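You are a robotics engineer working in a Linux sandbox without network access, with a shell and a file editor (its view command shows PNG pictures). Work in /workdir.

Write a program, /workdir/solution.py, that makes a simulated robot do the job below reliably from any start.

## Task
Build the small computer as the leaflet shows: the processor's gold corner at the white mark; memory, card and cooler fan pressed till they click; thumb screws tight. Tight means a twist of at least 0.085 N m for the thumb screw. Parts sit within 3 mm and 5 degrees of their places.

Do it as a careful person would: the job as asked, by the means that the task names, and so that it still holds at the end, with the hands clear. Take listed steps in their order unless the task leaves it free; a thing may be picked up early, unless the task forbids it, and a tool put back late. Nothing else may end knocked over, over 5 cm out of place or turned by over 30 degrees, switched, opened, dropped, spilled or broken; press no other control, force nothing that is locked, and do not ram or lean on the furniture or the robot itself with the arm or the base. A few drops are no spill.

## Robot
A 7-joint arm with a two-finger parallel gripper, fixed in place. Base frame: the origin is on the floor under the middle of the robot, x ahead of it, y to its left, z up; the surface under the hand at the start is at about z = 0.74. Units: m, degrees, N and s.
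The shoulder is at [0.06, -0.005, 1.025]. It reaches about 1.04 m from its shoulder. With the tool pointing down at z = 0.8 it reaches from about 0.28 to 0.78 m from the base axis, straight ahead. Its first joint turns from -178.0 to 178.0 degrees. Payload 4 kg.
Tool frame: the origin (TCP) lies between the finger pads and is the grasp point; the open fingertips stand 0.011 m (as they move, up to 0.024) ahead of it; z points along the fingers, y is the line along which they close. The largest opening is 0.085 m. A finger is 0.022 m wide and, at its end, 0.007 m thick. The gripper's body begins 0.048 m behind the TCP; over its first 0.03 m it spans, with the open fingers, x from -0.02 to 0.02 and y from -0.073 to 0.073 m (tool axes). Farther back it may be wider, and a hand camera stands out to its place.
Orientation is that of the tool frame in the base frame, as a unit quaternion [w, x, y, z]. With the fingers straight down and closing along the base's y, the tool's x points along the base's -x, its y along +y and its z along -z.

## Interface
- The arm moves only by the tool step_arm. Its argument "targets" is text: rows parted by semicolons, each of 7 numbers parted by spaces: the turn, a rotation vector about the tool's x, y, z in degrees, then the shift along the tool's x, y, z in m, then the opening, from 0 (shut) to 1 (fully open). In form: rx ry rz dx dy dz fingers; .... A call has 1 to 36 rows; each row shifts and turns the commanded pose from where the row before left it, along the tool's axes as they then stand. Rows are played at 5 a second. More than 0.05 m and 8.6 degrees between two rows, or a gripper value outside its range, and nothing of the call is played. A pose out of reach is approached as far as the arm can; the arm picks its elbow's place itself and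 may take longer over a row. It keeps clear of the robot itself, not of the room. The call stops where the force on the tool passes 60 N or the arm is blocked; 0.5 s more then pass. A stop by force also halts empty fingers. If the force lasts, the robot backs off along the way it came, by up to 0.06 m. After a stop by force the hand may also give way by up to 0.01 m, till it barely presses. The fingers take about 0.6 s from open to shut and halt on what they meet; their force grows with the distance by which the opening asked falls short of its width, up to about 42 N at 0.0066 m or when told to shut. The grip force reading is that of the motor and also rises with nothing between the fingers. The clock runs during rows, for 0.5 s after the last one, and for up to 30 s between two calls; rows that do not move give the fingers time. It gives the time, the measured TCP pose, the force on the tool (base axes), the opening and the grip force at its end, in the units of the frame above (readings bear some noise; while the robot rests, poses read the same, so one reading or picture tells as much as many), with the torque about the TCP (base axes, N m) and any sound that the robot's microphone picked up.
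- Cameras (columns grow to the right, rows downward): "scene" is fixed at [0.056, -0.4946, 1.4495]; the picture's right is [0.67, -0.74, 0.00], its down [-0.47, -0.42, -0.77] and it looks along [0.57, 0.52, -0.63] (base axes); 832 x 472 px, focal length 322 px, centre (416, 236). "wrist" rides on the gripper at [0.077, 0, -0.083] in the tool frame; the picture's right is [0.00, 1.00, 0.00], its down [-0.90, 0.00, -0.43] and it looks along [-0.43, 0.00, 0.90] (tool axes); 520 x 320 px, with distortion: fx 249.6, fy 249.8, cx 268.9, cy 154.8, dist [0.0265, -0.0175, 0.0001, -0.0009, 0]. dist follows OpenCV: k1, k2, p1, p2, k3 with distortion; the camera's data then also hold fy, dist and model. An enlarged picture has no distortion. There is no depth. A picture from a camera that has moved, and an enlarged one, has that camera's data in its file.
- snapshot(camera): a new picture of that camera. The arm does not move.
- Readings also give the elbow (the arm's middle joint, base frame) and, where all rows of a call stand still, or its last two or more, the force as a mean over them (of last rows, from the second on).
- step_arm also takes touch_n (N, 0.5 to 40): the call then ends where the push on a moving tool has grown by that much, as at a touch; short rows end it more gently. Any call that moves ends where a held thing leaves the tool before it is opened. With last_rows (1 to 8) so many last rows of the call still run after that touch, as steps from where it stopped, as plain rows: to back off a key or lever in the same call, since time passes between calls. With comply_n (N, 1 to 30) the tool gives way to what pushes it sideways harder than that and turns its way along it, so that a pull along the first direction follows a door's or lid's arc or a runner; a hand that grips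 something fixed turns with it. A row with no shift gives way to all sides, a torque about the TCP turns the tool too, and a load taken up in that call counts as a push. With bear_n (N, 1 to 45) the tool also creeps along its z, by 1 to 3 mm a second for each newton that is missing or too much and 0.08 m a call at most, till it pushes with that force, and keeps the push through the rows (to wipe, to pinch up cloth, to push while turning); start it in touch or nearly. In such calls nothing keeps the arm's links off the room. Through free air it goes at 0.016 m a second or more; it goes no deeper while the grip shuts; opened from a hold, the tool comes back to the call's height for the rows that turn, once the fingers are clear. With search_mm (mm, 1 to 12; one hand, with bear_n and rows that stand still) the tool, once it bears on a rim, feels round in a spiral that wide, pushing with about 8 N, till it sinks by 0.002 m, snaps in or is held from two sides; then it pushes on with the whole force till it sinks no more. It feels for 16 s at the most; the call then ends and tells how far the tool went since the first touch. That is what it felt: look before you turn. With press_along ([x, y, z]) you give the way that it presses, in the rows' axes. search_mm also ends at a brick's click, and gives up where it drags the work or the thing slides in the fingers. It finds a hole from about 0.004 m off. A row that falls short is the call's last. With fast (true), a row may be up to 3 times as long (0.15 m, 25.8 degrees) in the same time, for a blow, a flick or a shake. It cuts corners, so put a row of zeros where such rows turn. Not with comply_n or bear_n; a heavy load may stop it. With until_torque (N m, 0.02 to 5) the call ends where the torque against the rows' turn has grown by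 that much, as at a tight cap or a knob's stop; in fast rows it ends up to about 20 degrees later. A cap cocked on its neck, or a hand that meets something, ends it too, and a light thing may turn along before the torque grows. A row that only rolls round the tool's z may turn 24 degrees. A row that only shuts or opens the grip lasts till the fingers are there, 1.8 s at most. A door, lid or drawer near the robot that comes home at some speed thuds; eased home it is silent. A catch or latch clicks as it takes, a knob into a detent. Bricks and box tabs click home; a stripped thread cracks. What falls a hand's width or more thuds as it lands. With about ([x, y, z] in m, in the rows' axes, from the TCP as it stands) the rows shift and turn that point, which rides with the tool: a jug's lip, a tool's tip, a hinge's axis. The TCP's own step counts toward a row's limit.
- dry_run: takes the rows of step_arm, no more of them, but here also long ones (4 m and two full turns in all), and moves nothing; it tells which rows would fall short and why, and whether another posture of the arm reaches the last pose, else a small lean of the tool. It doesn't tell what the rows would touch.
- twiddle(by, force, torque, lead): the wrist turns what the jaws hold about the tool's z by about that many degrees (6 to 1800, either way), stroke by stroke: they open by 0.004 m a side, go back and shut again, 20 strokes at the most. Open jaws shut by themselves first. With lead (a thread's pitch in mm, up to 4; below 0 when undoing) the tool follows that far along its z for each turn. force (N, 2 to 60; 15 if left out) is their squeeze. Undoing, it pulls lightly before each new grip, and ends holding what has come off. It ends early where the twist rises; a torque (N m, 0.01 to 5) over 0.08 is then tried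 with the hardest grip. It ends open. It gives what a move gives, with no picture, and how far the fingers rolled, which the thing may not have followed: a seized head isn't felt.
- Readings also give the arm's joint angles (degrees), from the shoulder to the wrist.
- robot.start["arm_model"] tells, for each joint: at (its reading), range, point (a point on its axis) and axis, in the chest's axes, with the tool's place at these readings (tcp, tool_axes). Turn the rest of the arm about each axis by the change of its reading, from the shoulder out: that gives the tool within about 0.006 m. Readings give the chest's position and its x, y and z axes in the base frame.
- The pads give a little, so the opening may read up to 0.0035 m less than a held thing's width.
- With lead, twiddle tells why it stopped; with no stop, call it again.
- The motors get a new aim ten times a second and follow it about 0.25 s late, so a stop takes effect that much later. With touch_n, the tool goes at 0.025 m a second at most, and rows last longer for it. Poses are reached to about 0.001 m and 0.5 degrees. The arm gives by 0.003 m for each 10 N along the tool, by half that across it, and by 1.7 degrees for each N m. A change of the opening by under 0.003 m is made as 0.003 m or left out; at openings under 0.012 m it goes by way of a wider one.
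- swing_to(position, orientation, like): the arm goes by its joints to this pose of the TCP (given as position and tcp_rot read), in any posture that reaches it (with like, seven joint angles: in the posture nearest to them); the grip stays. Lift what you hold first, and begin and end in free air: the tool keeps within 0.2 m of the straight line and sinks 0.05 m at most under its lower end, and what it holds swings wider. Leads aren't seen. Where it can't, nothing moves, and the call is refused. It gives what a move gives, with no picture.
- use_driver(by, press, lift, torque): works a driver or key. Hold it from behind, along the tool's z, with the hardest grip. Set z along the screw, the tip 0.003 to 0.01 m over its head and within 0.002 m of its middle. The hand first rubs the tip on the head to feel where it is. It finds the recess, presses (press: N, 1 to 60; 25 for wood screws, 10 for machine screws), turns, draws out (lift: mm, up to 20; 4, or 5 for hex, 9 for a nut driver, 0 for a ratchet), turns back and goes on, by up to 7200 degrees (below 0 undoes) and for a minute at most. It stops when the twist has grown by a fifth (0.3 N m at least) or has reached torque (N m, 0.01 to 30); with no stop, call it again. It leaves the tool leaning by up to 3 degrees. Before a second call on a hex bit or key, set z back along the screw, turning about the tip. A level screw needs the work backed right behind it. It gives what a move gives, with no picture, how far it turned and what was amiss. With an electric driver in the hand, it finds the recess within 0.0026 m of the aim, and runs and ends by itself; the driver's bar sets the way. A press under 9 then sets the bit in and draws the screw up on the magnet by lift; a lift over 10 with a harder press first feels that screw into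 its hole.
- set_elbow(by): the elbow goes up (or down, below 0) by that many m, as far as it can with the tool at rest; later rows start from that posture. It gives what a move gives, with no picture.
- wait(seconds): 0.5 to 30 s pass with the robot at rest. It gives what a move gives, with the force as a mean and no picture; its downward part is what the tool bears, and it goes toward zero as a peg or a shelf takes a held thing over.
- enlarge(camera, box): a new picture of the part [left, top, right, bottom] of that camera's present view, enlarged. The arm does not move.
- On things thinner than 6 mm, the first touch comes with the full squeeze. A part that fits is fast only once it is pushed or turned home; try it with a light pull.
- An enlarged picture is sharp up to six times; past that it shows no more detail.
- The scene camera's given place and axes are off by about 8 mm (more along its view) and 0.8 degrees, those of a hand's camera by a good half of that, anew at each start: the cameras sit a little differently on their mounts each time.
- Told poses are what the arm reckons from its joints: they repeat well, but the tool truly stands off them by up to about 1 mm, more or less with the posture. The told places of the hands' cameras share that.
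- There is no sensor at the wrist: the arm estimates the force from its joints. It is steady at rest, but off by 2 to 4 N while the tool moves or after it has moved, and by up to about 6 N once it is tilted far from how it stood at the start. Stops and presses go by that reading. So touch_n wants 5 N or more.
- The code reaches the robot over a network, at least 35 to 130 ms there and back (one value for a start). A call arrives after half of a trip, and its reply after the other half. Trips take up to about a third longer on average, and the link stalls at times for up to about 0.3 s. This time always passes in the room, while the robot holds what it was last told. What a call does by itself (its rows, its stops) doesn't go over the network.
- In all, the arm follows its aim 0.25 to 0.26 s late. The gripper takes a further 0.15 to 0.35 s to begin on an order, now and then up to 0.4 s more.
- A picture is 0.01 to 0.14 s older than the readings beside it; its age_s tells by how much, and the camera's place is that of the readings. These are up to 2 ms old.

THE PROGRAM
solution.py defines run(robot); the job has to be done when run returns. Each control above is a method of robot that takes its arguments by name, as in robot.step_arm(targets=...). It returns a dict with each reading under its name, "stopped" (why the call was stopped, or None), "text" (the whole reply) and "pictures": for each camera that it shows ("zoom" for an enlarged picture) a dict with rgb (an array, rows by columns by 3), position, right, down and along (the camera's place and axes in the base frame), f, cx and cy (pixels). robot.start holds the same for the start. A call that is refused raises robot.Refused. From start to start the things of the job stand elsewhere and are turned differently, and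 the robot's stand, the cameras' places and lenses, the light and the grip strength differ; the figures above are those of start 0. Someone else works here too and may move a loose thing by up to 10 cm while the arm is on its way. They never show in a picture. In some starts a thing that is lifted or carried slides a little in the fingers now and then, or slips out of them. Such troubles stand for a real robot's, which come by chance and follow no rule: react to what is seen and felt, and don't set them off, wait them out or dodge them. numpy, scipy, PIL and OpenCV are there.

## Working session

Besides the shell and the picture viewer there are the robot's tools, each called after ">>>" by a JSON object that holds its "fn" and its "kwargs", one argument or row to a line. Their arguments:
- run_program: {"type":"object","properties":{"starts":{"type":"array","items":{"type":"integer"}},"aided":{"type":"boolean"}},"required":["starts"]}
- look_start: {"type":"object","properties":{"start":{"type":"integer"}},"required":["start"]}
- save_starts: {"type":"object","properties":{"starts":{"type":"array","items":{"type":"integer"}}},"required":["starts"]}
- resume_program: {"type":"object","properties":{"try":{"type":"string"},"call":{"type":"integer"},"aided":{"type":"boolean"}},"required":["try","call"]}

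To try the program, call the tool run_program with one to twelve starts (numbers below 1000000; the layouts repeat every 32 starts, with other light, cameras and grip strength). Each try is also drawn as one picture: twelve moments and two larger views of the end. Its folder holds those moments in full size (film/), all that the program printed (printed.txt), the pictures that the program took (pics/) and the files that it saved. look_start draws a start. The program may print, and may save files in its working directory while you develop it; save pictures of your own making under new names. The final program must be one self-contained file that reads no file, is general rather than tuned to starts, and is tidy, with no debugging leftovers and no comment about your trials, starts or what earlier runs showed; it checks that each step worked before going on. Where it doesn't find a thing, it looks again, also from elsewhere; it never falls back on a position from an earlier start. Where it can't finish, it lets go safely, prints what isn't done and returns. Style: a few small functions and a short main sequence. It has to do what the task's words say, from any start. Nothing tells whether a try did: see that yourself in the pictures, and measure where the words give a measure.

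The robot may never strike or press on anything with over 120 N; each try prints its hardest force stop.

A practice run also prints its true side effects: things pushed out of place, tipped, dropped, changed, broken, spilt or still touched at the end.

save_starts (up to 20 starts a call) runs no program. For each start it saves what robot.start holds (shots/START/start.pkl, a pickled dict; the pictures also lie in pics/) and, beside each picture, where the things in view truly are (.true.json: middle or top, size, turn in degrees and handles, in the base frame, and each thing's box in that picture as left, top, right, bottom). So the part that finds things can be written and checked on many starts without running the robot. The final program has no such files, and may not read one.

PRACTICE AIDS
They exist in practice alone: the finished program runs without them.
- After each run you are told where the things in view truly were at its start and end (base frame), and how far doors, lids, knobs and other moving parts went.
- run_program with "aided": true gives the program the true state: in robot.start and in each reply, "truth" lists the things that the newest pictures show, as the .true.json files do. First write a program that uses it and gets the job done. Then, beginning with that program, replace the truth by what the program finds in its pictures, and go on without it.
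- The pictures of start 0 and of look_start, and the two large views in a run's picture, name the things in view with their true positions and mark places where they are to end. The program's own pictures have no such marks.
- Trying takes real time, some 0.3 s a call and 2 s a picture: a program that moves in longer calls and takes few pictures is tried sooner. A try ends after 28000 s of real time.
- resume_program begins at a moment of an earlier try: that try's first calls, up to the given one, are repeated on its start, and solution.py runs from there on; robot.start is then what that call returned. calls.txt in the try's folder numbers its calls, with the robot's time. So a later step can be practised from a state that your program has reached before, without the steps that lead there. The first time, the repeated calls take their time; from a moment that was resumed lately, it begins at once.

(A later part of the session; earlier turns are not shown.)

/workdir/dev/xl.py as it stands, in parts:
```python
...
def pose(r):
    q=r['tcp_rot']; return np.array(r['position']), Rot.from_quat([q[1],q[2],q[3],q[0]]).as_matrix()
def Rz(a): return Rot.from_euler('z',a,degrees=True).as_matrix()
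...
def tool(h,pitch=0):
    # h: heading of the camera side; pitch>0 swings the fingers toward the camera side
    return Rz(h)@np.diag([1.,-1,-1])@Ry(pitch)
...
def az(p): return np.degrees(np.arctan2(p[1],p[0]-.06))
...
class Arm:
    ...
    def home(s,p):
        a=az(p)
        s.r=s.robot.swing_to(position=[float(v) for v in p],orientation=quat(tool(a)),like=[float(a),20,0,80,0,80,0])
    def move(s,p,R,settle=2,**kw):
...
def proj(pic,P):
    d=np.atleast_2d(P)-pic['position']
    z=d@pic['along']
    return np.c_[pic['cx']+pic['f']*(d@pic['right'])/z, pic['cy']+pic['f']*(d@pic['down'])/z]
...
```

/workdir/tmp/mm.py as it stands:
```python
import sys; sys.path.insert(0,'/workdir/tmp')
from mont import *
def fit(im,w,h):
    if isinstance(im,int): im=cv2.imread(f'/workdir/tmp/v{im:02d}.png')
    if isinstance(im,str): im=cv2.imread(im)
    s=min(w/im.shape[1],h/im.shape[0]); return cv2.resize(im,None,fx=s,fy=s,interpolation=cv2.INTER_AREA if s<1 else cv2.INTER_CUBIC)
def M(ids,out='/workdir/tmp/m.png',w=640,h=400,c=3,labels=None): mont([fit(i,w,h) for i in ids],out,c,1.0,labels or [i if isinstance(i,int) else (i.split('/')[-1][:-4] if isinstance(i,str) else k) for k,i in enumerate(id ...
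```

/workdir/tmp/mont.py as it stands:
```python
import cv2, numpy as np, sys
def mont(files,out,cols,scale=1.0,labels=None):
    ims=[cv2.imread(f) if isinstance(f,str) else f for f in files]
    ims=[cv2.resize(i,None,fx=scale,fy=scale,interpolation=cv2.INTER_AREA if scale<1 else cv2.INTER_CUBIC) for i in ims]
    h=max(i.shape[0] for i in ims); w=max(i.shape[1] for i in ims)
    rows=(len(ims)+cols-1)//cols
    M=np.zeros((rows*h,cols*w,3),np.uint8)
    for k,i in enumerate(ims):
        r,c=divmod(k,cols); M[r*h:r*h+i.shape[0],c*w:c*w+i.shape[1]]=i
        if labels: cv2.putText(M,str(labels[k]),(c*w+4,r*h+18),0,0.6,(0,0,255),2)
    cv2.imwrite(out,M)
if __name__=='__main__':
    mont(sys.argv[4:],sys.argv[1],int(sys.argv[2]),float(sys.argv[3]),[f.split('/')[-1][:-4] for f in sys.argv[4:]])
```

View /workdir/tmp/m.png

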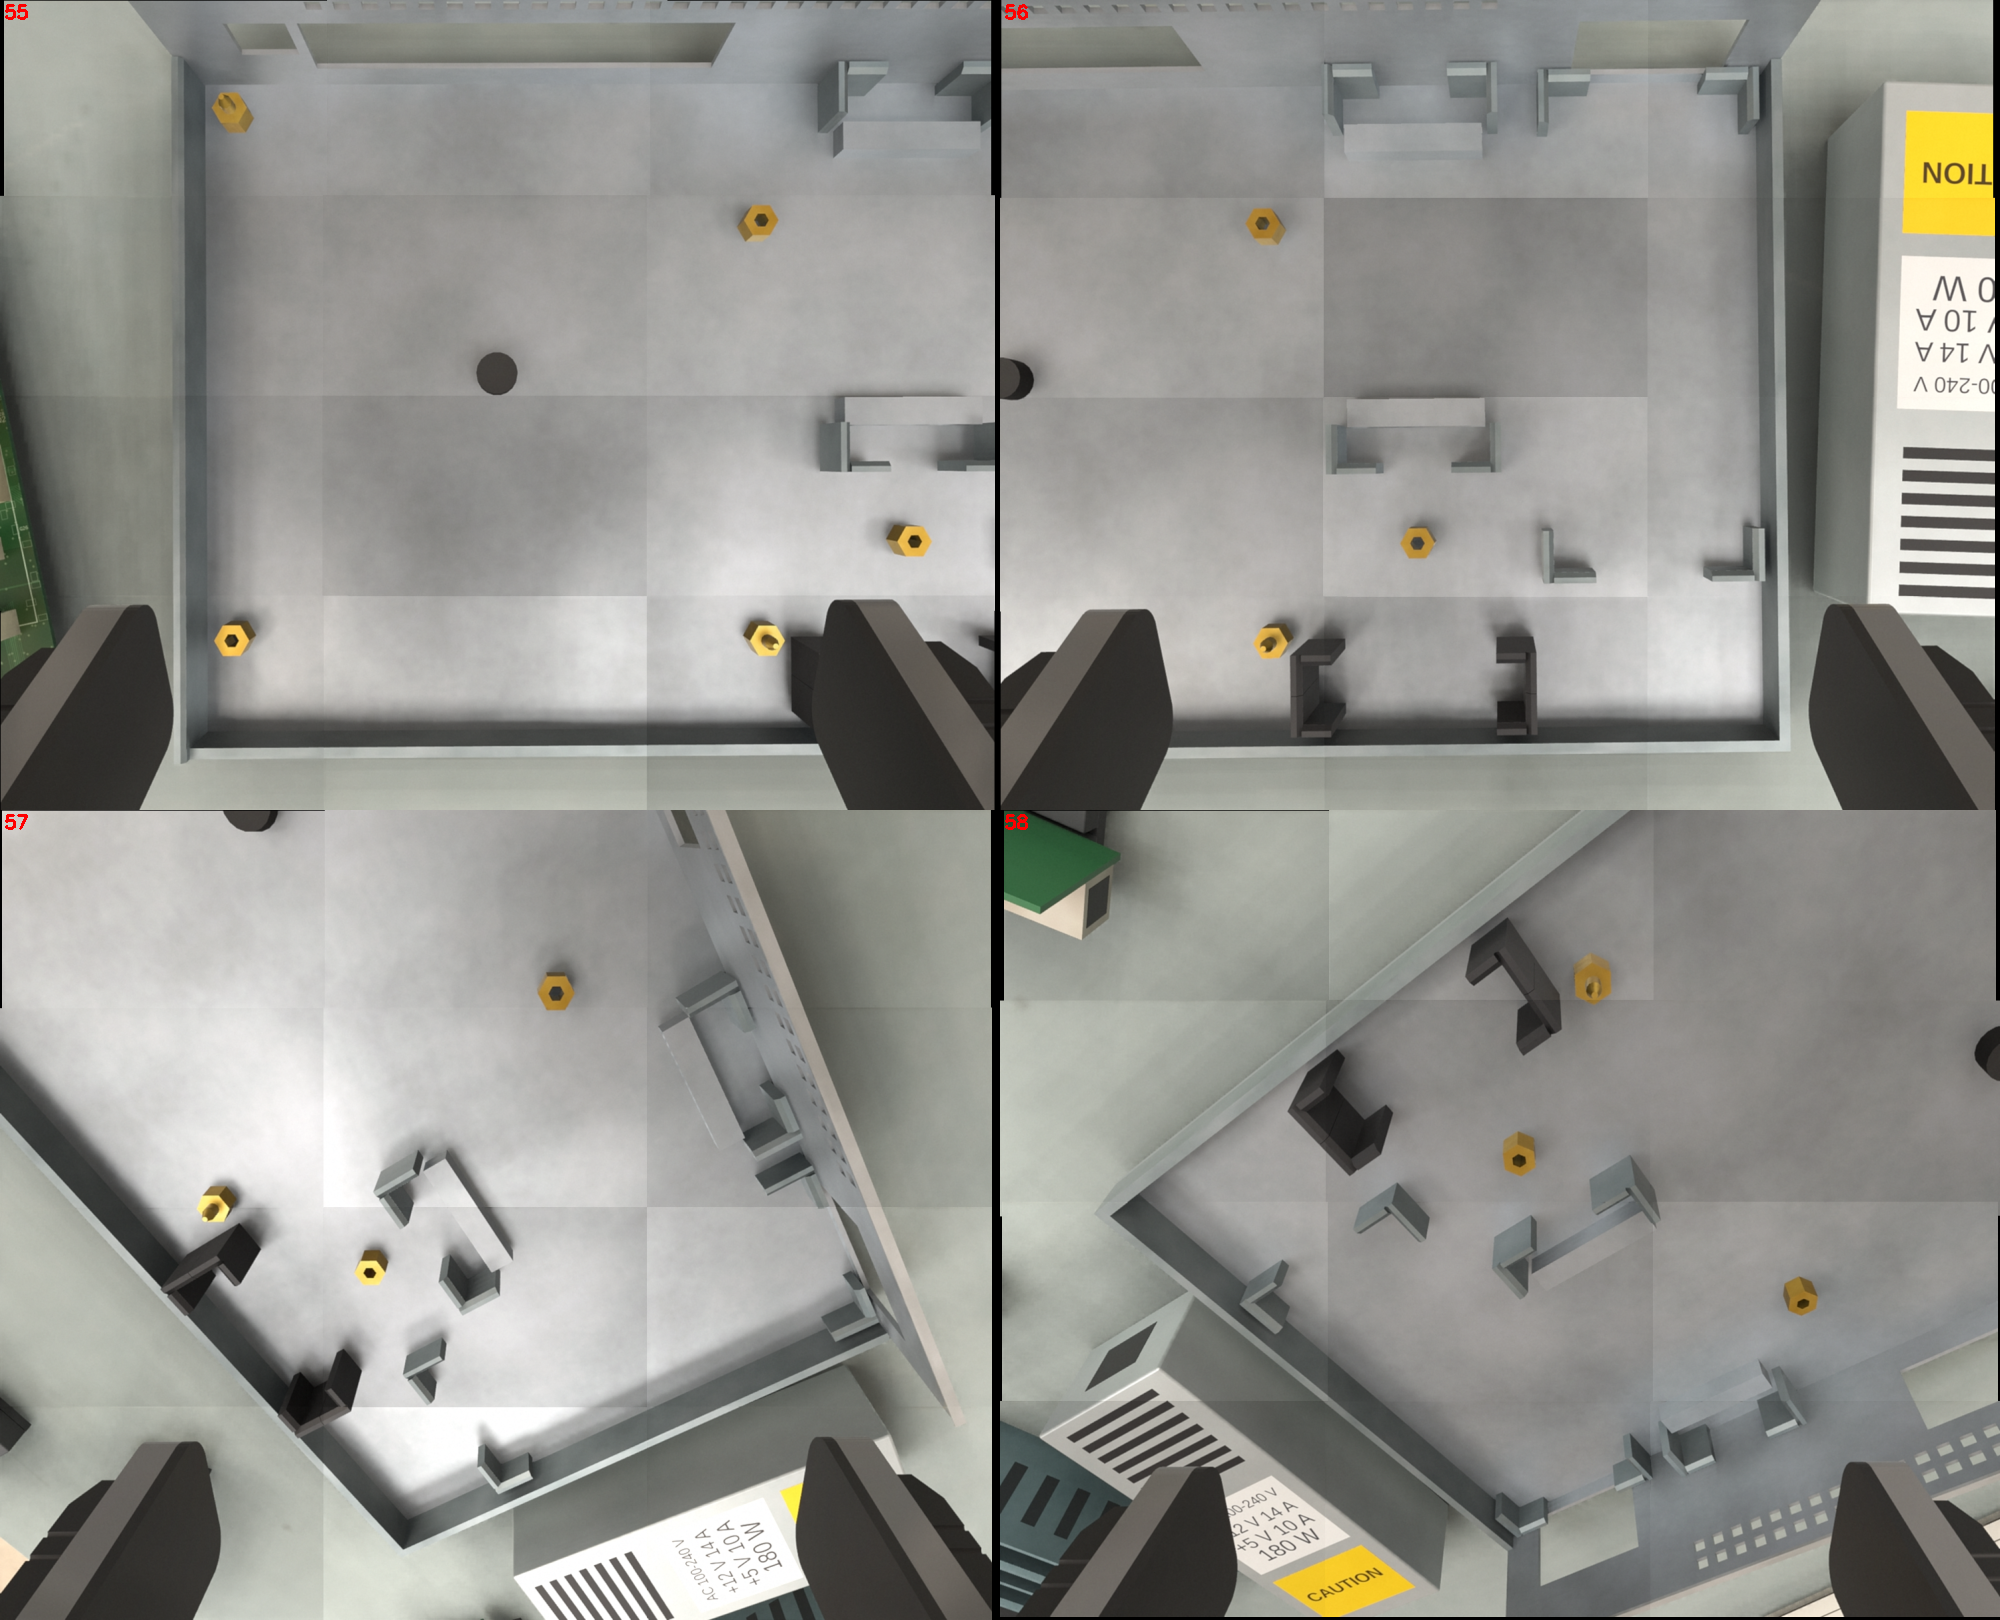

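View /workdir/tmp/m2.png

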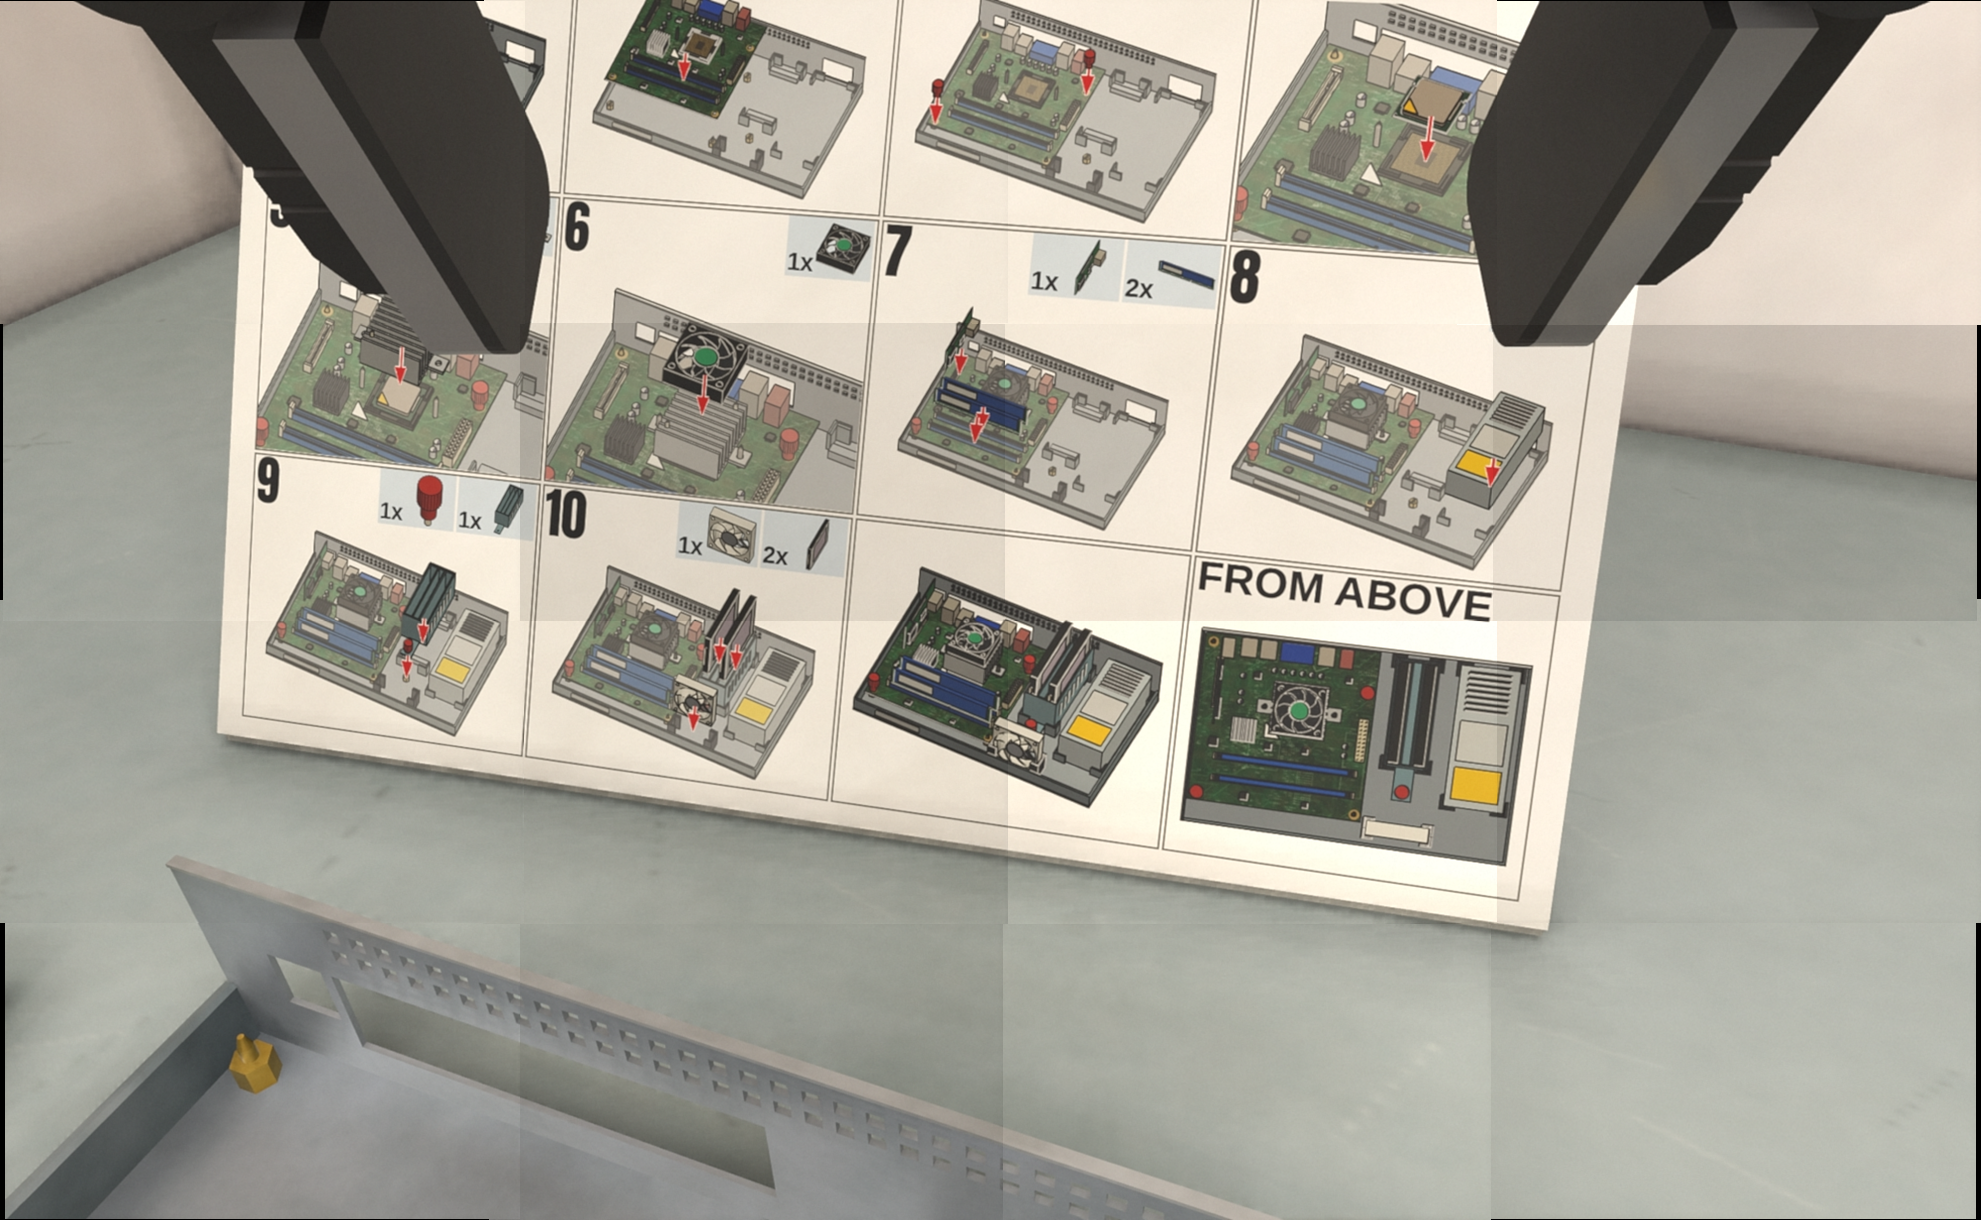

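```bash
cd /workdir
cat > dev/ba1.py <<'E'
import sys; sys.path.insert(0,'/workdir/dev')
from xl import *
from scipy.optimize import least_squares
V=pickle.load(open('/workdir/runs/006_start15/views.pkl','rb'))+pickle.load(open('/workdir/runs/007_start15/views.pkl','rb'))
def blobs(v,minA):
    im=v['rgb'].astype(float); m=((im[...,0]-im[...,2])>0.38*im[...,0])&(im[...,0]>im[...,1]*1.08)&(im[...,1]>0.6*im[...,0])&(im[...,0]>110)
    cs,_=cv2.findContours(m.astype(np.uint8),cv2.RETR_EXTERNAL,cv2.CHAIN_APPROX_NONE)
    return [np.array(cv2.fitEllipse(c)[0])+.5 for c in cs if cv2.contourArea(c)>minA]
t=V[0]['thing']; H=np.array([[-77.5,77.3],[76.8,44.3],[-77,-77],[78,-77.5]])/1000
P0=np.array([t['centre']+Rz(t['yaw'])@[*h,-.0125] for h in H])
obs=[]
for i in range(5):
    B=np.array(blobs(V[i],600)); uv=proj(V[i],P0)
    for k in range(4):
        d=np.linalg.norm(B-uv[k],axis=1)
        if d.min()<60: obs.append((i,k,B[d.argmin()]))
    print(i,[np.round(o[2]-uv[o[1]],1) for o in obs if o[0]==i])
def cam(v,c,e=np.zeros(6)):
    Rc=np.c_[v['right'],v['down'],v['along']]; R2=Rot.from_rotvec(e[3:]).as_matrix()@Rc@Rot.from_rotvec(c[3:]).as_matrix()
    d=dict(v); d.update(position=v['position']+Rc@c[:3]+e[:3],right=R2[:,0],down=R2[:,1],along=R2[:,2]); return d
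def res(x): 
    P=x[6:].reshape(-1,3)
    return np.concatenate([proj(cam(V[i],x[:6]),P[k])[0]-uv for i,k,uv in obs])
s=least_squares(res,np.r_[np.zeros(6),P0.ravel()],x_scale=1e-3)
print(s.x[:3]*1000,np.degrees(s.x[3:6])); print(np.round(s.fun.reshape(-1,2),1).tolist())
P=s.x[6:].reshape(-1,3); print((P-t['centre'])@Rz(t['yaw'])*1000)
for v in V[:5]:
    p,R=v['tcp']; print(R.T@(v['position']-p), R.T@v['along'], R.T@v['right'])
E
python3 dev/ba1.py
```

```text
0 [array([-3.6, -5.3]), array([-6.7, -8.1]), array([-4.8, -6.9]), array([-9. , -9.4])]
1 [array([-3.1, -5.3]), array([-5.7, -9.1]), array([-2. , -7.5]), array([-3.4, -7.7])]
2 [array([-2.5, -5.5]), array([-6.8, -8.9]), array([-3.2, -9.4]), array([-4.8, -9.9])]
3 [array([-10.1,  -5.6]), array([-4.5, -4.5]), array([-4.8, -5.2]), array([-4.6, -4.1])]
4 [array([-6.5, -5.8]), array([-4.8, -3.9]), array([-11.5,  -7.5]), array([-5.4, -7.5])]
[  1.34441984   4.78533437 -28.22570237] [ 0.28676272 -0.06633502  0.57929551]
[[-0.0, 0.1], [0.2, 0.0], [0.2, -0.2], [0.2, -0.4], [-0.1, 0.4], [0.1, 0.7], [-0.5, 1.0], [-0.1, 0.9], [-0.2, -0.5], [0.1, -0.4], [-0.0, -0.2], [-0.1, 0.2], [0.0, -0.4], [0.8, -0.5], [0.5, -0.5], [0.5, -0.8], [-0.6, -0.0], [-0.1, -0.1], [-0.5, 0.2], [-0.1, 0.5]]
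[[-84.75491094  86.22165319 -12.91883505]
 [ 85.54882145  48.47556538 -13.21350765]
 [-85.94382445 -84.51248124 -13.48948597]
 [ 85.78838033 -86.74542192 -13.55455943]]
[ 0.07664917  0.00083237 -0.08287473] [-0.42902457 -0.00310477  0.90336263] [5.47442481e-04 9.99958275e-01 3.70662511e-03]
[ 0.0765105   0.00060406 -0.08204699] [-0.4292146   0.00149394  0.9031572 ] [ 0.00132914  0.99993031 -0.00112598]
[ 0.07636163  0.00056938 -0.08225787] [-0.42941984  0.0009364   0.90311521] [ 1.93853236e-03  1.00005476e+00 -7.73819751e-05]
[ 0.07651605  0.0004604  -0.0827344 ] [-0.43190312  0.00163257  0.90188042] [-0.00165821  0.99997577 -0.0025927 ]
[ 0.07649855  0.00061096 -0.08217937] [-4.32304965e-01  5.56606137e-04  9.01718364e-01] [ 9.01538428e-04  1.00002711e+00 -1.40777536e-04]
```

```bash
cd /workdir && cat > solution.py <<'E'
import sys,json; sys.path.insert(0,'/workdir/dev')
from xl import *
def err(r,p,R):
    q,Q=pose(r); return np.round((q-p)*1000,2).tolist(), np.round(Rot.from_matrix(Q@R.T).as_rotvec(degrees=True),2).tolist(), r['wrist_force'], r['time']
def run(robot):
    A=Arm(robot)
    p=np.array([0.40,0.40,0.95]); A.home(p); R=tool(az(p))
    print('home',err(A.r,p,R),A.r['joint angles'])
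    for i in range(2): r=robot.wait(seconds=.5); print(' wait',err(r,p,R))
    A.r=r
    p=np.array([0.45,0.33,0.90]); R=tool(120); A.move(p,R,settle=0); print('move',err(A.r,p,R),A.r['joint angles'])
    for i in range(4): r=robot.wait(seconds=.5); print(' wait',err(r,p,R))
    for i in range(2): r=robot.step_arm(targets='0 0 0 0 0 0 1'); print(' zero',err(r,p,R))
    for i in range(4): r=robot.step_arm(targets='0 0 0 0.0002 0 0 1;0 0 0 0 0 0 1'); print(' +.2',err(r,p,R))
    A.r=r
    for i in range(2): A.move(p,R); print('fix',err(A.r,p,R))
    p=p-[0,0,.05]; A.move(p,R); print('down',err(A.r,p,R),A.r['joint angles'])
    for i in range(2): A.move(p,R); print('fix',err(A.r,p,R))
    r=robot.set_elbow(by=0.2); print(r['text'],err(r,p,R)); A.r=r
    p=np.array([0.34,0.44,0.90]); R=tool(50); A.move(p,R)
    out=[]
    for g in (1,.66,.33,.16,0):
        A.g=g; A.move(p,R,settle=5)
        for box in ([0,0,520,320],[int(269-g*100-75),150,int(269-g*100+55),290],[int(269+g*100-55),150,int(269+g*100+75),290]):
            z=robot.enlarge(camera='wrist',box=box); v=z['pictures']['zoom']; v.update(w=A.r['gripper_width'],tcp=pose(A.r)); out.append(v)
        print(g,A.r['gripper_width'],A.r['grasp_force'])
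    print({k:v for k,v in z.items() if k!='pictures'})
    z=robot.snapshot(camera='wrist'); print({k:v for k,v in z.items() if k!='pictures'})
    pickle.dump(out,open('views.pkl','wb'))
E
```

```text
(no output)
```

>>> {"fn": "run_program", "kwargs": {
  "starts": [15]
}}

```text
start 15: the program ran to its end; ended at 42 s after 42 calls; force stops 0; side effects: none; picture: runs/008_start15/film.png
truly, at the start (base frame, m): small mainboard middle [0.177, 0.602, 0.768], turned -33.0 degrees; new processor middle [0.177, 0.384, 0.756], turned -19.0 degrees; small heatsink middle [0.033, 0.502, 0.757], turned 60.0 degrees; slim power unit middle [0.549, 0.271, 0.761], turned 132.0 degrees; twin drive cage middle [0.61, 0.207, 0.763], turned 150.0 degrees; small hard drive middle [0.685, 0.156, 0.78], turned -25.0 degrees; small hard drive middle [0.715, 0.142, 0.78], turned -25.0 degrees; white case fan middle [0.618, 0.066, 0.77], turned -108.0 degrees; thumb screw middle [0.205, 0.294, 0.763], turned -44.0 degrees; thumb screw middle [0.235, 0.265, 0.763], turned -44.0 degrees; thumb screw middle [0.265, 0.236, 0.763], turned -44.0 degrees; cooler fan middle [-0.016, 0.635, 0.747], turned -70.0 degrees; blue memory module middle [0.498, 0.104, 0.76], turned -52.0 degrees; blue memory module middle [0.523, 0.123, 0.76], turned -52.0 degrees; network card middle [0.344, 0.197, 0.769], turned -14.0 degrees; memory stand middle [0.511, 0.114, 0.746], turned -52.0 degrees
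truly, at the end (base frame, m): small mainboard middle [0.177, 0.602, 0.768], turned -33.0 degrees; new processor middle [0.177, 0.384, 0.756], turned -19.0 degrees; small heatsink middle [0.033, 0.502, 0.757], turned 60.0 degrees; slim power unit middle [0.549, 0.271, 0.761], turned 132.0 degrees; twin drive cage middle [0.61, 0.207, 0.763], turned 150.0 degrees; small hard drive middle [0.685, 0.156, 0.78], turned -25.0 degrees; small hard drive middle [0.715, 0.142, 0.78], turned -25.0 degrees; white case fan middle [0.618, 0.066, 0.77], turned -108.0 degrees; thumb screw middle [0.205, 0.294, 0.763], turned -44.0 degrees; cooler fan middle [-0.016, 0.635, 0.747], turned -70.0 degrees; blue memory module middle [0.498, 0.104, 0.76], turned -52.0 degrees; blue memory module middle [0.523, 0.123, 0.76], turned -52.0 degrees; network card middle [0.344, 0.197, 0.769], turned -14.0 degrees; small computer case middle [0.398, 0.407, 0.775], turned -45.0 degrees; processor rest middle [0.177, 0.384, 0.747], turned -19.0 degrees; screw stand middle [0.235, 0.265, 0.748], turned -44.0 degrees
home ([-0.1, -0.2, -0.2], [-0.01, -0.26, 0.16], [0.6, 0.2, -0.1], 7.5) [49.9, 33.4, 0.5, 78.4, -0.1, 68.0, 0.4]
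 wait ([-0.1, -0.1, 0.3], [-0.01, -0.26, 0.16], [0.7, 0.2, 0.0], 8.6)
 wait ([-0.2, -0.2, 0.1], [-0.01, -0.26, 0.16], [0.7, 0.1, 0.0], 9.7)
move ([-0.8, 0.0, -0.7], [0.27, 0.24, -0.0], [-1.0, -0.5, 0.2], 12.1) [29.4, 36.4, -17.5, 85.4, 11.5, 60.1, 70.5]
 wait ([-0.9, 0.1, -0.7], [0.27, 0.24, -0.1], [-1.1, -0.5, 0.2], 13.2)
 wait ([-0.9, 0.1, -0.7], [0.27, 0.24, -0.1], [-1.2, -0.5, 0.1], 14.3)
 wait ([-0.9, 0.1, -0.7], [0.27, 0.24, -0.1], [-1.1, -0.5, 0.2], 15.3)
 wait ([-0.9, 0.1, -0.7], [0.27, 0.24, -0.1], [-1.2, -0.5, 0.1], 16.4)
 zero ([-0.9, 0.1, -0.7], [0.27, 0.24, -0.1], [-1.2, -0.4, 0.2], 17.2)
 zero ([-0.9, 0.1, -0.7], [0.27, 0.24, -0.1], [-1.2, -0.5, 0.0], 17.9)
 +.2 ([-0.9, 0.1, -0.7], [0.27, 0.24, -0.1], [-1.2, -0.6, 0.1], 18.9)
 +.2 ([-0.9, 0.1, -0.7], [0.27, 0.24, -0.1], [-1.2, -0.5, 0.2], 19.9)
 +.2 ([-0.9, 0.1, -0.7], [0.27, 0.24, -0.1], [-1.2, -0.6, 0.2], 20.8)
 +.2 ([-0.9, 0.1, -0.7], [0.27, 0.24, -0.1], [-1.2, -0.5, 0.2], 21.8)
fix ([0.3, 0.7, 0.1], [-0.21, -0.14, -0.1], [0.1, -0.1, 0.3], 22.9)
fix ([-0.5, 0.0, 0.1], [-0.21, -0.14, -0.1], [0.8, -0.3, 0.3], 24.1)
down ([-0.1, 0.1, 0.2], [0.27, 0.24, -0.1], [0.0, -1.6, -0.7], 25.5) [29.8, 40.2, -16.7, 88.8, 13.0, 53.0, 69.3]
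fix ([0.0, 0.0, -0.9], [-0.11, -0.2, 0.41], [0.9, -1.2, 0.3], 26.7)
fix ([0.2, 0.0, 0.5], [0.27, 0.24, -0.1], [0.1, -0.4, -0.8], 27.8)
time: 29.2
position: [0.4501, 0.3301, 0.8506]
tcp_rot: [-0.003, 0.501, 0.866, 0.001]
wrist_force: [-0.1, -1.1, -0.1]
moment: [0.07, -0.08, 0.18]
gripper_width: 0.0853
grasp_force: 0.1
joint angles: [39.8, 38.7, -0.1, 89.2, -0.3, 52.1, 80.2]
elbow: [0.2658, 0.164, 1.3528]
out of reach, approached as far as the arm can: row 1
chest position: [-0.0, -0.0, 1.0246]
chest axes: [[1.0, 0.0, 0.0], [0.0, 1.0, 0.0], [0.0, 0.0, 1.0]] ([0.1, 0.1, 0.6], [0.27, 0.24, -0.1], [-0.1, -1.1, -0.1], 29.2)
1 0.0853 0.0
0.66 0.0564 0.1
0.33 0.0286 0.0
0.16 0.0133 0.1
0 0.0 31.0
{'stopped': None, 'text': '2.31 times; it has an f, cx and cy of its own', '2.31 times; it has an f, cx and cy of its own': ''}
{'stopped': None, 'text': 'taken', 'taken': ''}
```

```bash
cd /workdir && head -c 2500 runs/008_start15/printed.txt; python3 -c "
import sys,pickle; sys.path.insert(0,'tmp')
from mm import *
V=pickle.load(open('runs/008_start15/views.pkl','rb'))
M([V[i]['rgb'][...,::-1].copy() for i in (0,1,2,6,7,9,10,12,13)],w=520,h=321)
"
```

```text
home ([-0.1, -0.2, -0.2], [-0.01, -0.26, 0.16], [0.6, 0.2, -0.1], 7.5) [49.9, 33.4, 0.5, 78.4, -0.1, 68.0, 0.4]
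 wait ([-0.1, -0.1, 0.3], [-0.01, -0.26, 0.16], [0.7, 0.2, 0.0], 8.6)
 wait ([-0.2, -0.2, 0.1], [-0.01, -0.26, 0.16], [0.7, 0.1, 0.0], 9.7)
move ([-0.8, 0.0, -0.7], [0.27, 0.24, -0.0], [-1.0, -0.5, 0.2], 12.1) [29.4, 36.4, -17.5, 85.4, 11.5, 60.1, 70.5]
 wait ([-0.9, 0.1, -0.7], [0.27, 0.24, -0.1], [-1.1, -0.5, 0.2], 13.2)
 wait ([-0.9, 0.1, -0.7], [0.27, 0.24, -0.1], [-1.2, -0.5, 0.1], 14.3)
 wait ([-0.9, 0.1, -0.7], [0.27, 0.24, -0.1], [-1.1, -0.5, 0.2], 15.3)
 wait ([-0.9, 0.1, -0.7], [0.27, 0.24, -0.1], [-1.2, -0.5, 0.1], 16.4)
 zero ([-0.9, 0.1, -0.7], [0.27, 0.24, -0.1], [-1.2, -0.4, 0.2], 17.2)
 zero ([-0.9, 0.1, -0.7], [0.27, 0.24, -0.1], [-1.2, -0.5, 0.0], 17.9)
 +.2 ([-0.9, 0.1, -0.7], [0.27, 0.24, -0.1], [-1.2, -0.6, 0.1], 18.9)
 +.2 ([-0.9, 0.1, -0.7], [0.27, 0.24, -0.1], [-1.2, -0.5, 0.2], 19.9)
 +.2 ([-0.9, 0.1, -0.7], [0.27, 0.24, -0.1], [-1.2, -0.6, 0.2], 20.8)
 +.2 ([-0.9, 0.1, -0.7], [0.27, 0.24, -0.1], [-1.2, -0.5, 0.2], 21.8)
fix ([0.3, 0.7, 0.1], [-0.21, -0.14, -0.1], [0.1, -0.1, 0.3], 22.9)
fix ([-0.5, 0.0, 0.1], [-0.21, -0.14, -0.1], [0.8, -0.3, 0.3], 24.1)
down ([-0.1, 0.1, 0.2], [0.27, 0.24, -0.1], [0.0, -1.6, -0.7], 25.5) [29.8, 40.2, -16.7, 88.8, 13.0, 53.0, 69.3]
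fix ([0.0, 0.0, -0.9], [-0.11, -0.2, 0.41], [0.9, -1.2, 0.3], 26.7)
fix ([0.2, 0.0, 0.5], [0.27, 0.24, -0.1], [0.1, -0.4, -0.8], 27.8)
time: 29.2
position: [0.4501, 0.3301, 0.8506]
tcp_rot: [-0.003, 0.501, 0.866, 0.001]
wrist_force: [-0.1, -1.1, -0.1]
moment: [0.07, -0.08, 0.18]
gripper_width: 0.0853
grasp_force: 0.1
joint angles: [39.8, 38.7, -0.1, 89.2, -0.3, 52.1, 80.2]
elbow: [0.2658, 0.164, 1.3528]
out of reach, approached as far as the arm can: row 1
chest position: [-0.0, -0.0, 1.0246]
chest axes: [[1.0, 0.0, 0.0], [0.0, 1.0, 0.0], [0.0, 0.0, 1.0]] ([0.1, 0.1, 0.6], [0.27, 0.24, -0.1], [-0.1, -1.1, -0.1], 29.2)
1 0.0853 0.0
0.66 0.0564 0.1
0.33 0.0286 0.0
0.16 0.0133 0.1
0 0.0 31.0
{'stopped': None, 'text': '2.31 times; it has an f, cx and cy of its own', '2.31 times; it has an f, cx and cy of its own': ''}
{'stopped': None, 'text': 'taken', 'taken': ''}
```

View /workdir/tmp/m.png

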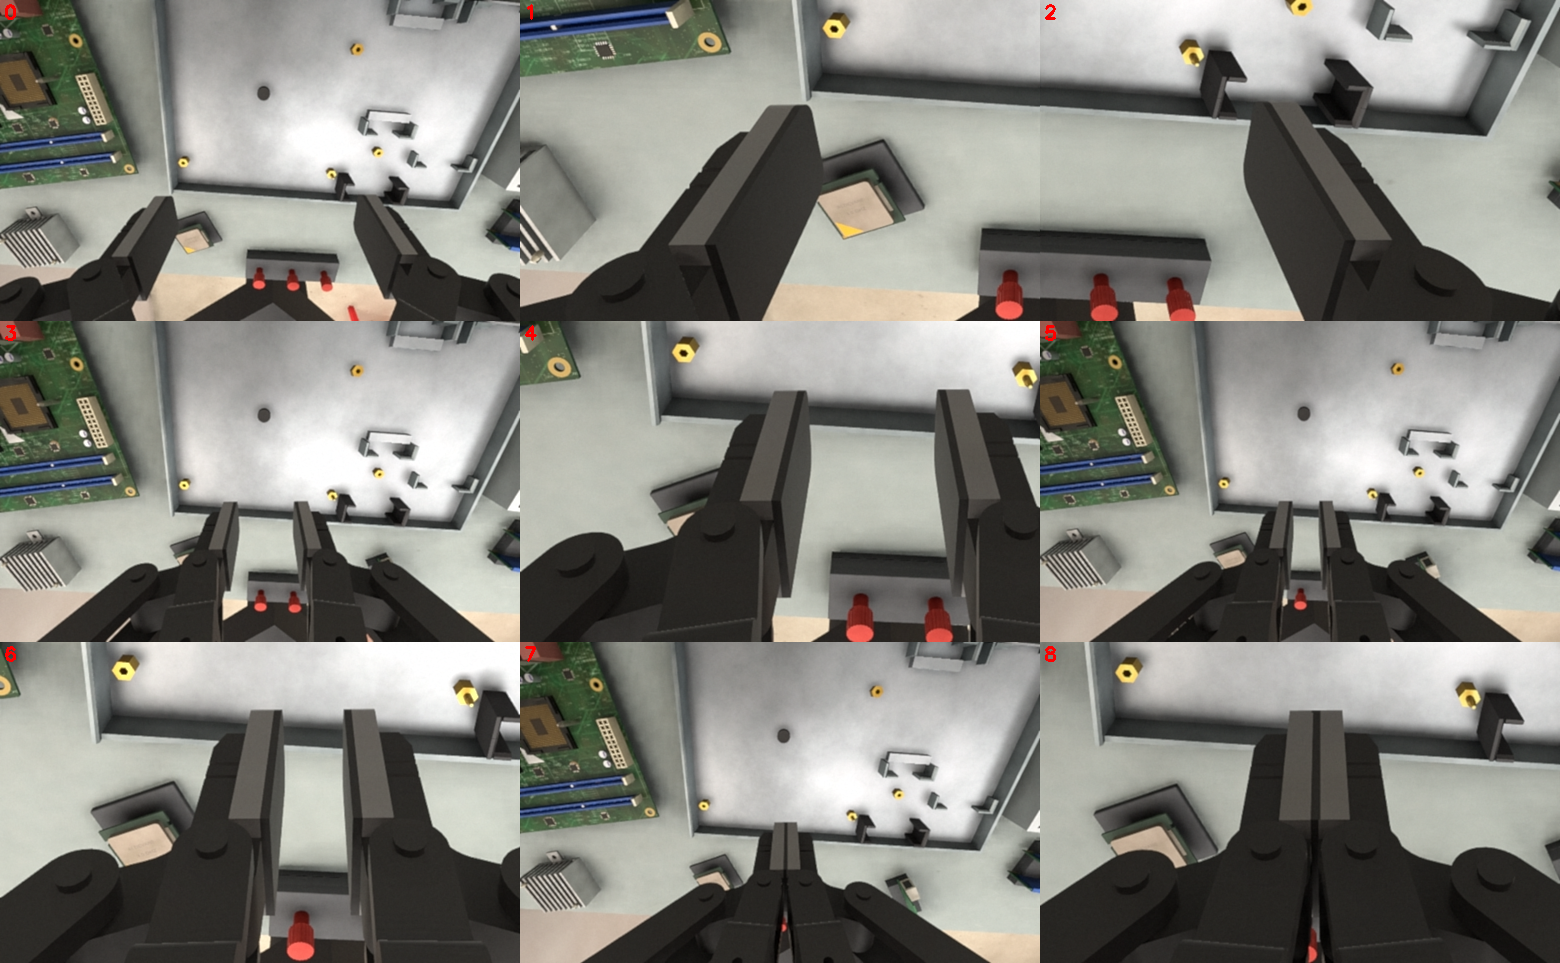

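```bash
cd /workdir && cat > solution.py <<'E'
import sys,json; sys.path.insert(0,'/workdir/dev')
from xl import *
def run(robot):
    A=Arm(robot)
    p=np.array([0.40,0.40,0.95]); A.home(p); R=tool(az(p))
    def err(r,c):
        q,Q=pose(r); return np.round(R.T@(q-p)*1000-c[3:],1).tolist()+np.round(Rot.from_matrix(R.T@Q).as_rotvec(degrees=True)-c[:3],1).tolist()
    c=np.zeros(6)
    def go(steps,**kw):
        nonlocal c
        rows=';'.join(' '.join('%.6f'%v for v in [*s[:3],*(np.array(s[3:])/1000),1]) for s in steps)
        r=robot.step_arm(targets=rows,**kw); c=c+np.sum(steps,0); return r
    print('home',err(A.r,c))
    for ax,st in ((3,.3),(4,.3),(2,.15)):
        out=[]
        for sg in [1]*8+[-1]*8:
            s=np.zeros(6); s[ax]=sg*st; r=go([s]); out.append(err(r,c)[(ax+3)%6])
        print('axis',ax,'measured-commanded',out)
    z=np.zeros(6)
    for rep in range(2):
        for sg in (1,-1):
            for i in range(3):
                r=go([[0,0,0,0,0,5*sg]]*3); print('z',sg,err(r,c))
    for rep in range(2):
      for sg in (1,-1):
        for i in range(2):
            r=go([[0,0,0,0,0,1*sg]]*10); print('slow z',sg,err(r,c))
    rng=np.random.default_rng(0)
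    for rep in range(4):
        s=np.r_[0,0,0,rng.uniform(-20,20,3)]; r=go([s,z]); e0=err(r,c)
        d=np.array([0,0,0,1,1,1.]); amp=[0,3,-2.4,1.8,-1.3,.9,-.6,.3,0]
        r=go([d*(b-a) for a,b in zip(amp,amp[1:])]); print('dither',e0,err(r,c))
E
```

```text
(no output)
```

>>> {"fn": "run_program", "kwargs": {
  "starts": [15]
}}

```text
start 15: the program ran to its end; ended at 91 s after 77 calls; force stops 0; side effects: none; picture: runs/009_start15/film.png
truly, at the start (base frame, m): small mainboard middle [0.177, 0.602, 0.768], turned -33.0 degrees; new processor middle [0.177, 0.384, 0.756], turned -19.0 degrees; small heatsink middle [0.033, 0.502, 0.757], turned 60.0 degrees; slim power unit middle [0.549, 0.271, 0.761], turned 132.0 degrees; twin drive cage middle [0.61, 0.207, 0.763], turned 150.0 degrees; small hard drive middle [0.685, 0.156, 0.78], turned -25.0 degrees; small hard drive middle [0.715, 0.142, 0.78], turned -25.0 degrees; white case fan middle [0.618, 0.066, 0.77], turned -108.0 degrees; thumb screw middle [0.205, 0.294, 0.763], turned -44.0 degrees; thumb screw middle [0.235, 0.265, 0.763], turned -44.0 degrees; thumb screw middle [0.265, 0.236, 0.763], turned -44.0 degrees; cooler fan middle [-0.016, 0.635, 0.747], turned -70.0 degrees; blue memory module middle [0.498, 0.104, 0.76], turned -52.0 degrees; blue memory module middle [0.523, 0.123, 0.76], turned -52.0 degrees; network card middle [0.344, 0.197, 0.769], turned -14.0 degrees; memory stand middle [0.511, 0.114, 0.746], turned -52.0 degrees
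truly, at the end (base frame, m): small mainboard middle [0.177, 0.602, 0.768], turned -33.0 degrees; new processor middle [0.177, 0.384, 0.756], turned -19.0 degrees; small heatsink middle [0.033, 0.502, 0.757], turned 60.0 degrees; slim power unit middle [0.549, 0.271, 0.761], turned 132.0 degrees; twin drive cage middle [0.61, 0.207, 0.763], turned 150.0 degrees; small hard drive middle [0.685, 0.156, 0.78], turned -25.0 degrees; small hard drive middle [0.715, 0.142, 0.78], turned -25.0 degrees; white case fan middle [0.618, 0.066, 0.77], turned -108.0 degrees; thumb screw middle [0.205, 0.294, 0.763], turned -44.0 degrees; thumb screw middle [0.235, 0.265, 0.763], turned -44.0 degrees; thumb screw middle [0.265, 0.236, 0.763], turned -44.0 degrees; cooler fan middle [-0.016, 0.635, 0.747], turned -70.0 degrees; blue memory module middle [0.498, 0.104, 0.76], turned -52.0 degrees; blue memory module middle [0.523, 0.123, 0.76], turned -52.0 degrees; network card middle [0.344, 0.197, 0.769], turned -14.0 degrees; small computer case middle [0.398, 0.407, 0.775], turned -45.0 degrees
home [0.4, 0.3, 0.2, -0.1, -0.0, 0.1]
axis 3 measured-commanded [-0.0, -0.3, -0.6, -0.2, -0.5, -0.8, 0.3, 0.0, 0.3, 0.6, -0.3, 0.0, 0.3, -0.4, -0.1, 0.2]
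axis 4 measured-commanded [0.1, -0.2, 0.5, 0.0, -0.3, -0.6, 0.1, -0.2, 0.0, 0.3, -0.3, 0.2, 0.3, -0.8, -0.3, -0.0]
axis 2 measured-commanded [-0.2, -0.4, 0.2, -0.1, -0.3, 0.1, -0.1, -0.2, -0.1, 0.1, 0.2, -0.1, 0.0, 0.2, -0.2, -0.0]
z 1 [0.0, 0.4, 0.4, -0.1, -0.0, -0.0]
z 1 [-0.3, 0.1, 0.4, -0.1, -0.0, -0.0]
z 1 [-0.4, -0.0, 0.4, -0.1, -0.0, 0.1]
z -1 [0.3, 0.0, -0.5, -0.1, -0.0, -0.0]
z -1 [0.1, 0.2, 0.1, -0.1, -0.0, -0.0]
z -1 [-0.3, 0.1, -0.6, -0.0, 0.1, -0.0]
z 1 [-0.1, 0.3, -0.0, -0.1, -0.0, 0.1]
z 1 [-0.0, 0.1, 0.1, -0.1, -0.0, 0.1]
z 1 [-0.4, 0.3, 0.4, -0.1, -0.0, 0.1]
z -1 [0.2, -0.1, -0.4, -0.1, -0.0, 0.1]
z -1 [-0.0, 0.3, -0.4, -0.1, -0.0, 0.1]
z -1 [0.3, 0.4, 0.2, -0.1, -0.0, -0.0]
slow z 1 [0.1, 0.2, -0.4, -0.1, -0.0, -0.0]
slow z 1 [-0.3, 0.4, -0.3, -0.1, -0.0, 0.1]
slow z -1 [0.1, 0.4, 0.4, -0.1, -0.0, 0.1]
slow z -1 [0.0, 0.5, -0.2, -0.1, -0.0, -0.0]
slow z 1 [0.2, -0.4, 0.0, -0.1, -0.0, 0.1]
slow z 1 [-0.0, -0.4, -0.1, -0.1, -0.0, 0.1]
slow z -1 [0.3, -0.4, -0.1, -0.1, -0.0, 0.1]
slow z -1 [0.1, -0.3, 0.0, -0.1, -0.0, -0.0]
dither [-0.6, -0.3, 0.3, -0.3, 0.0, -0.0] [-0.3, 0.1, -0.6, -0.1, -0.0, 0.1]
dither [-0.0, -0.0, -0.2, -0.1, -0.0, -0.0] [0.3, -0.3, -0.3, -0.1, -0.0, -0.0]
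dither [0.2, 0.2, 0.4, -0.1, -0.0, 0.1] [-0.2, 0.2, -0.4, -0.1, -0.0, 0.1]
dither [0.0, -0.0, -0.2, -0.1, -0.0, 0.1] [0.2, 0.3, -0.0, -0.1, -0.0, -0.0]
```

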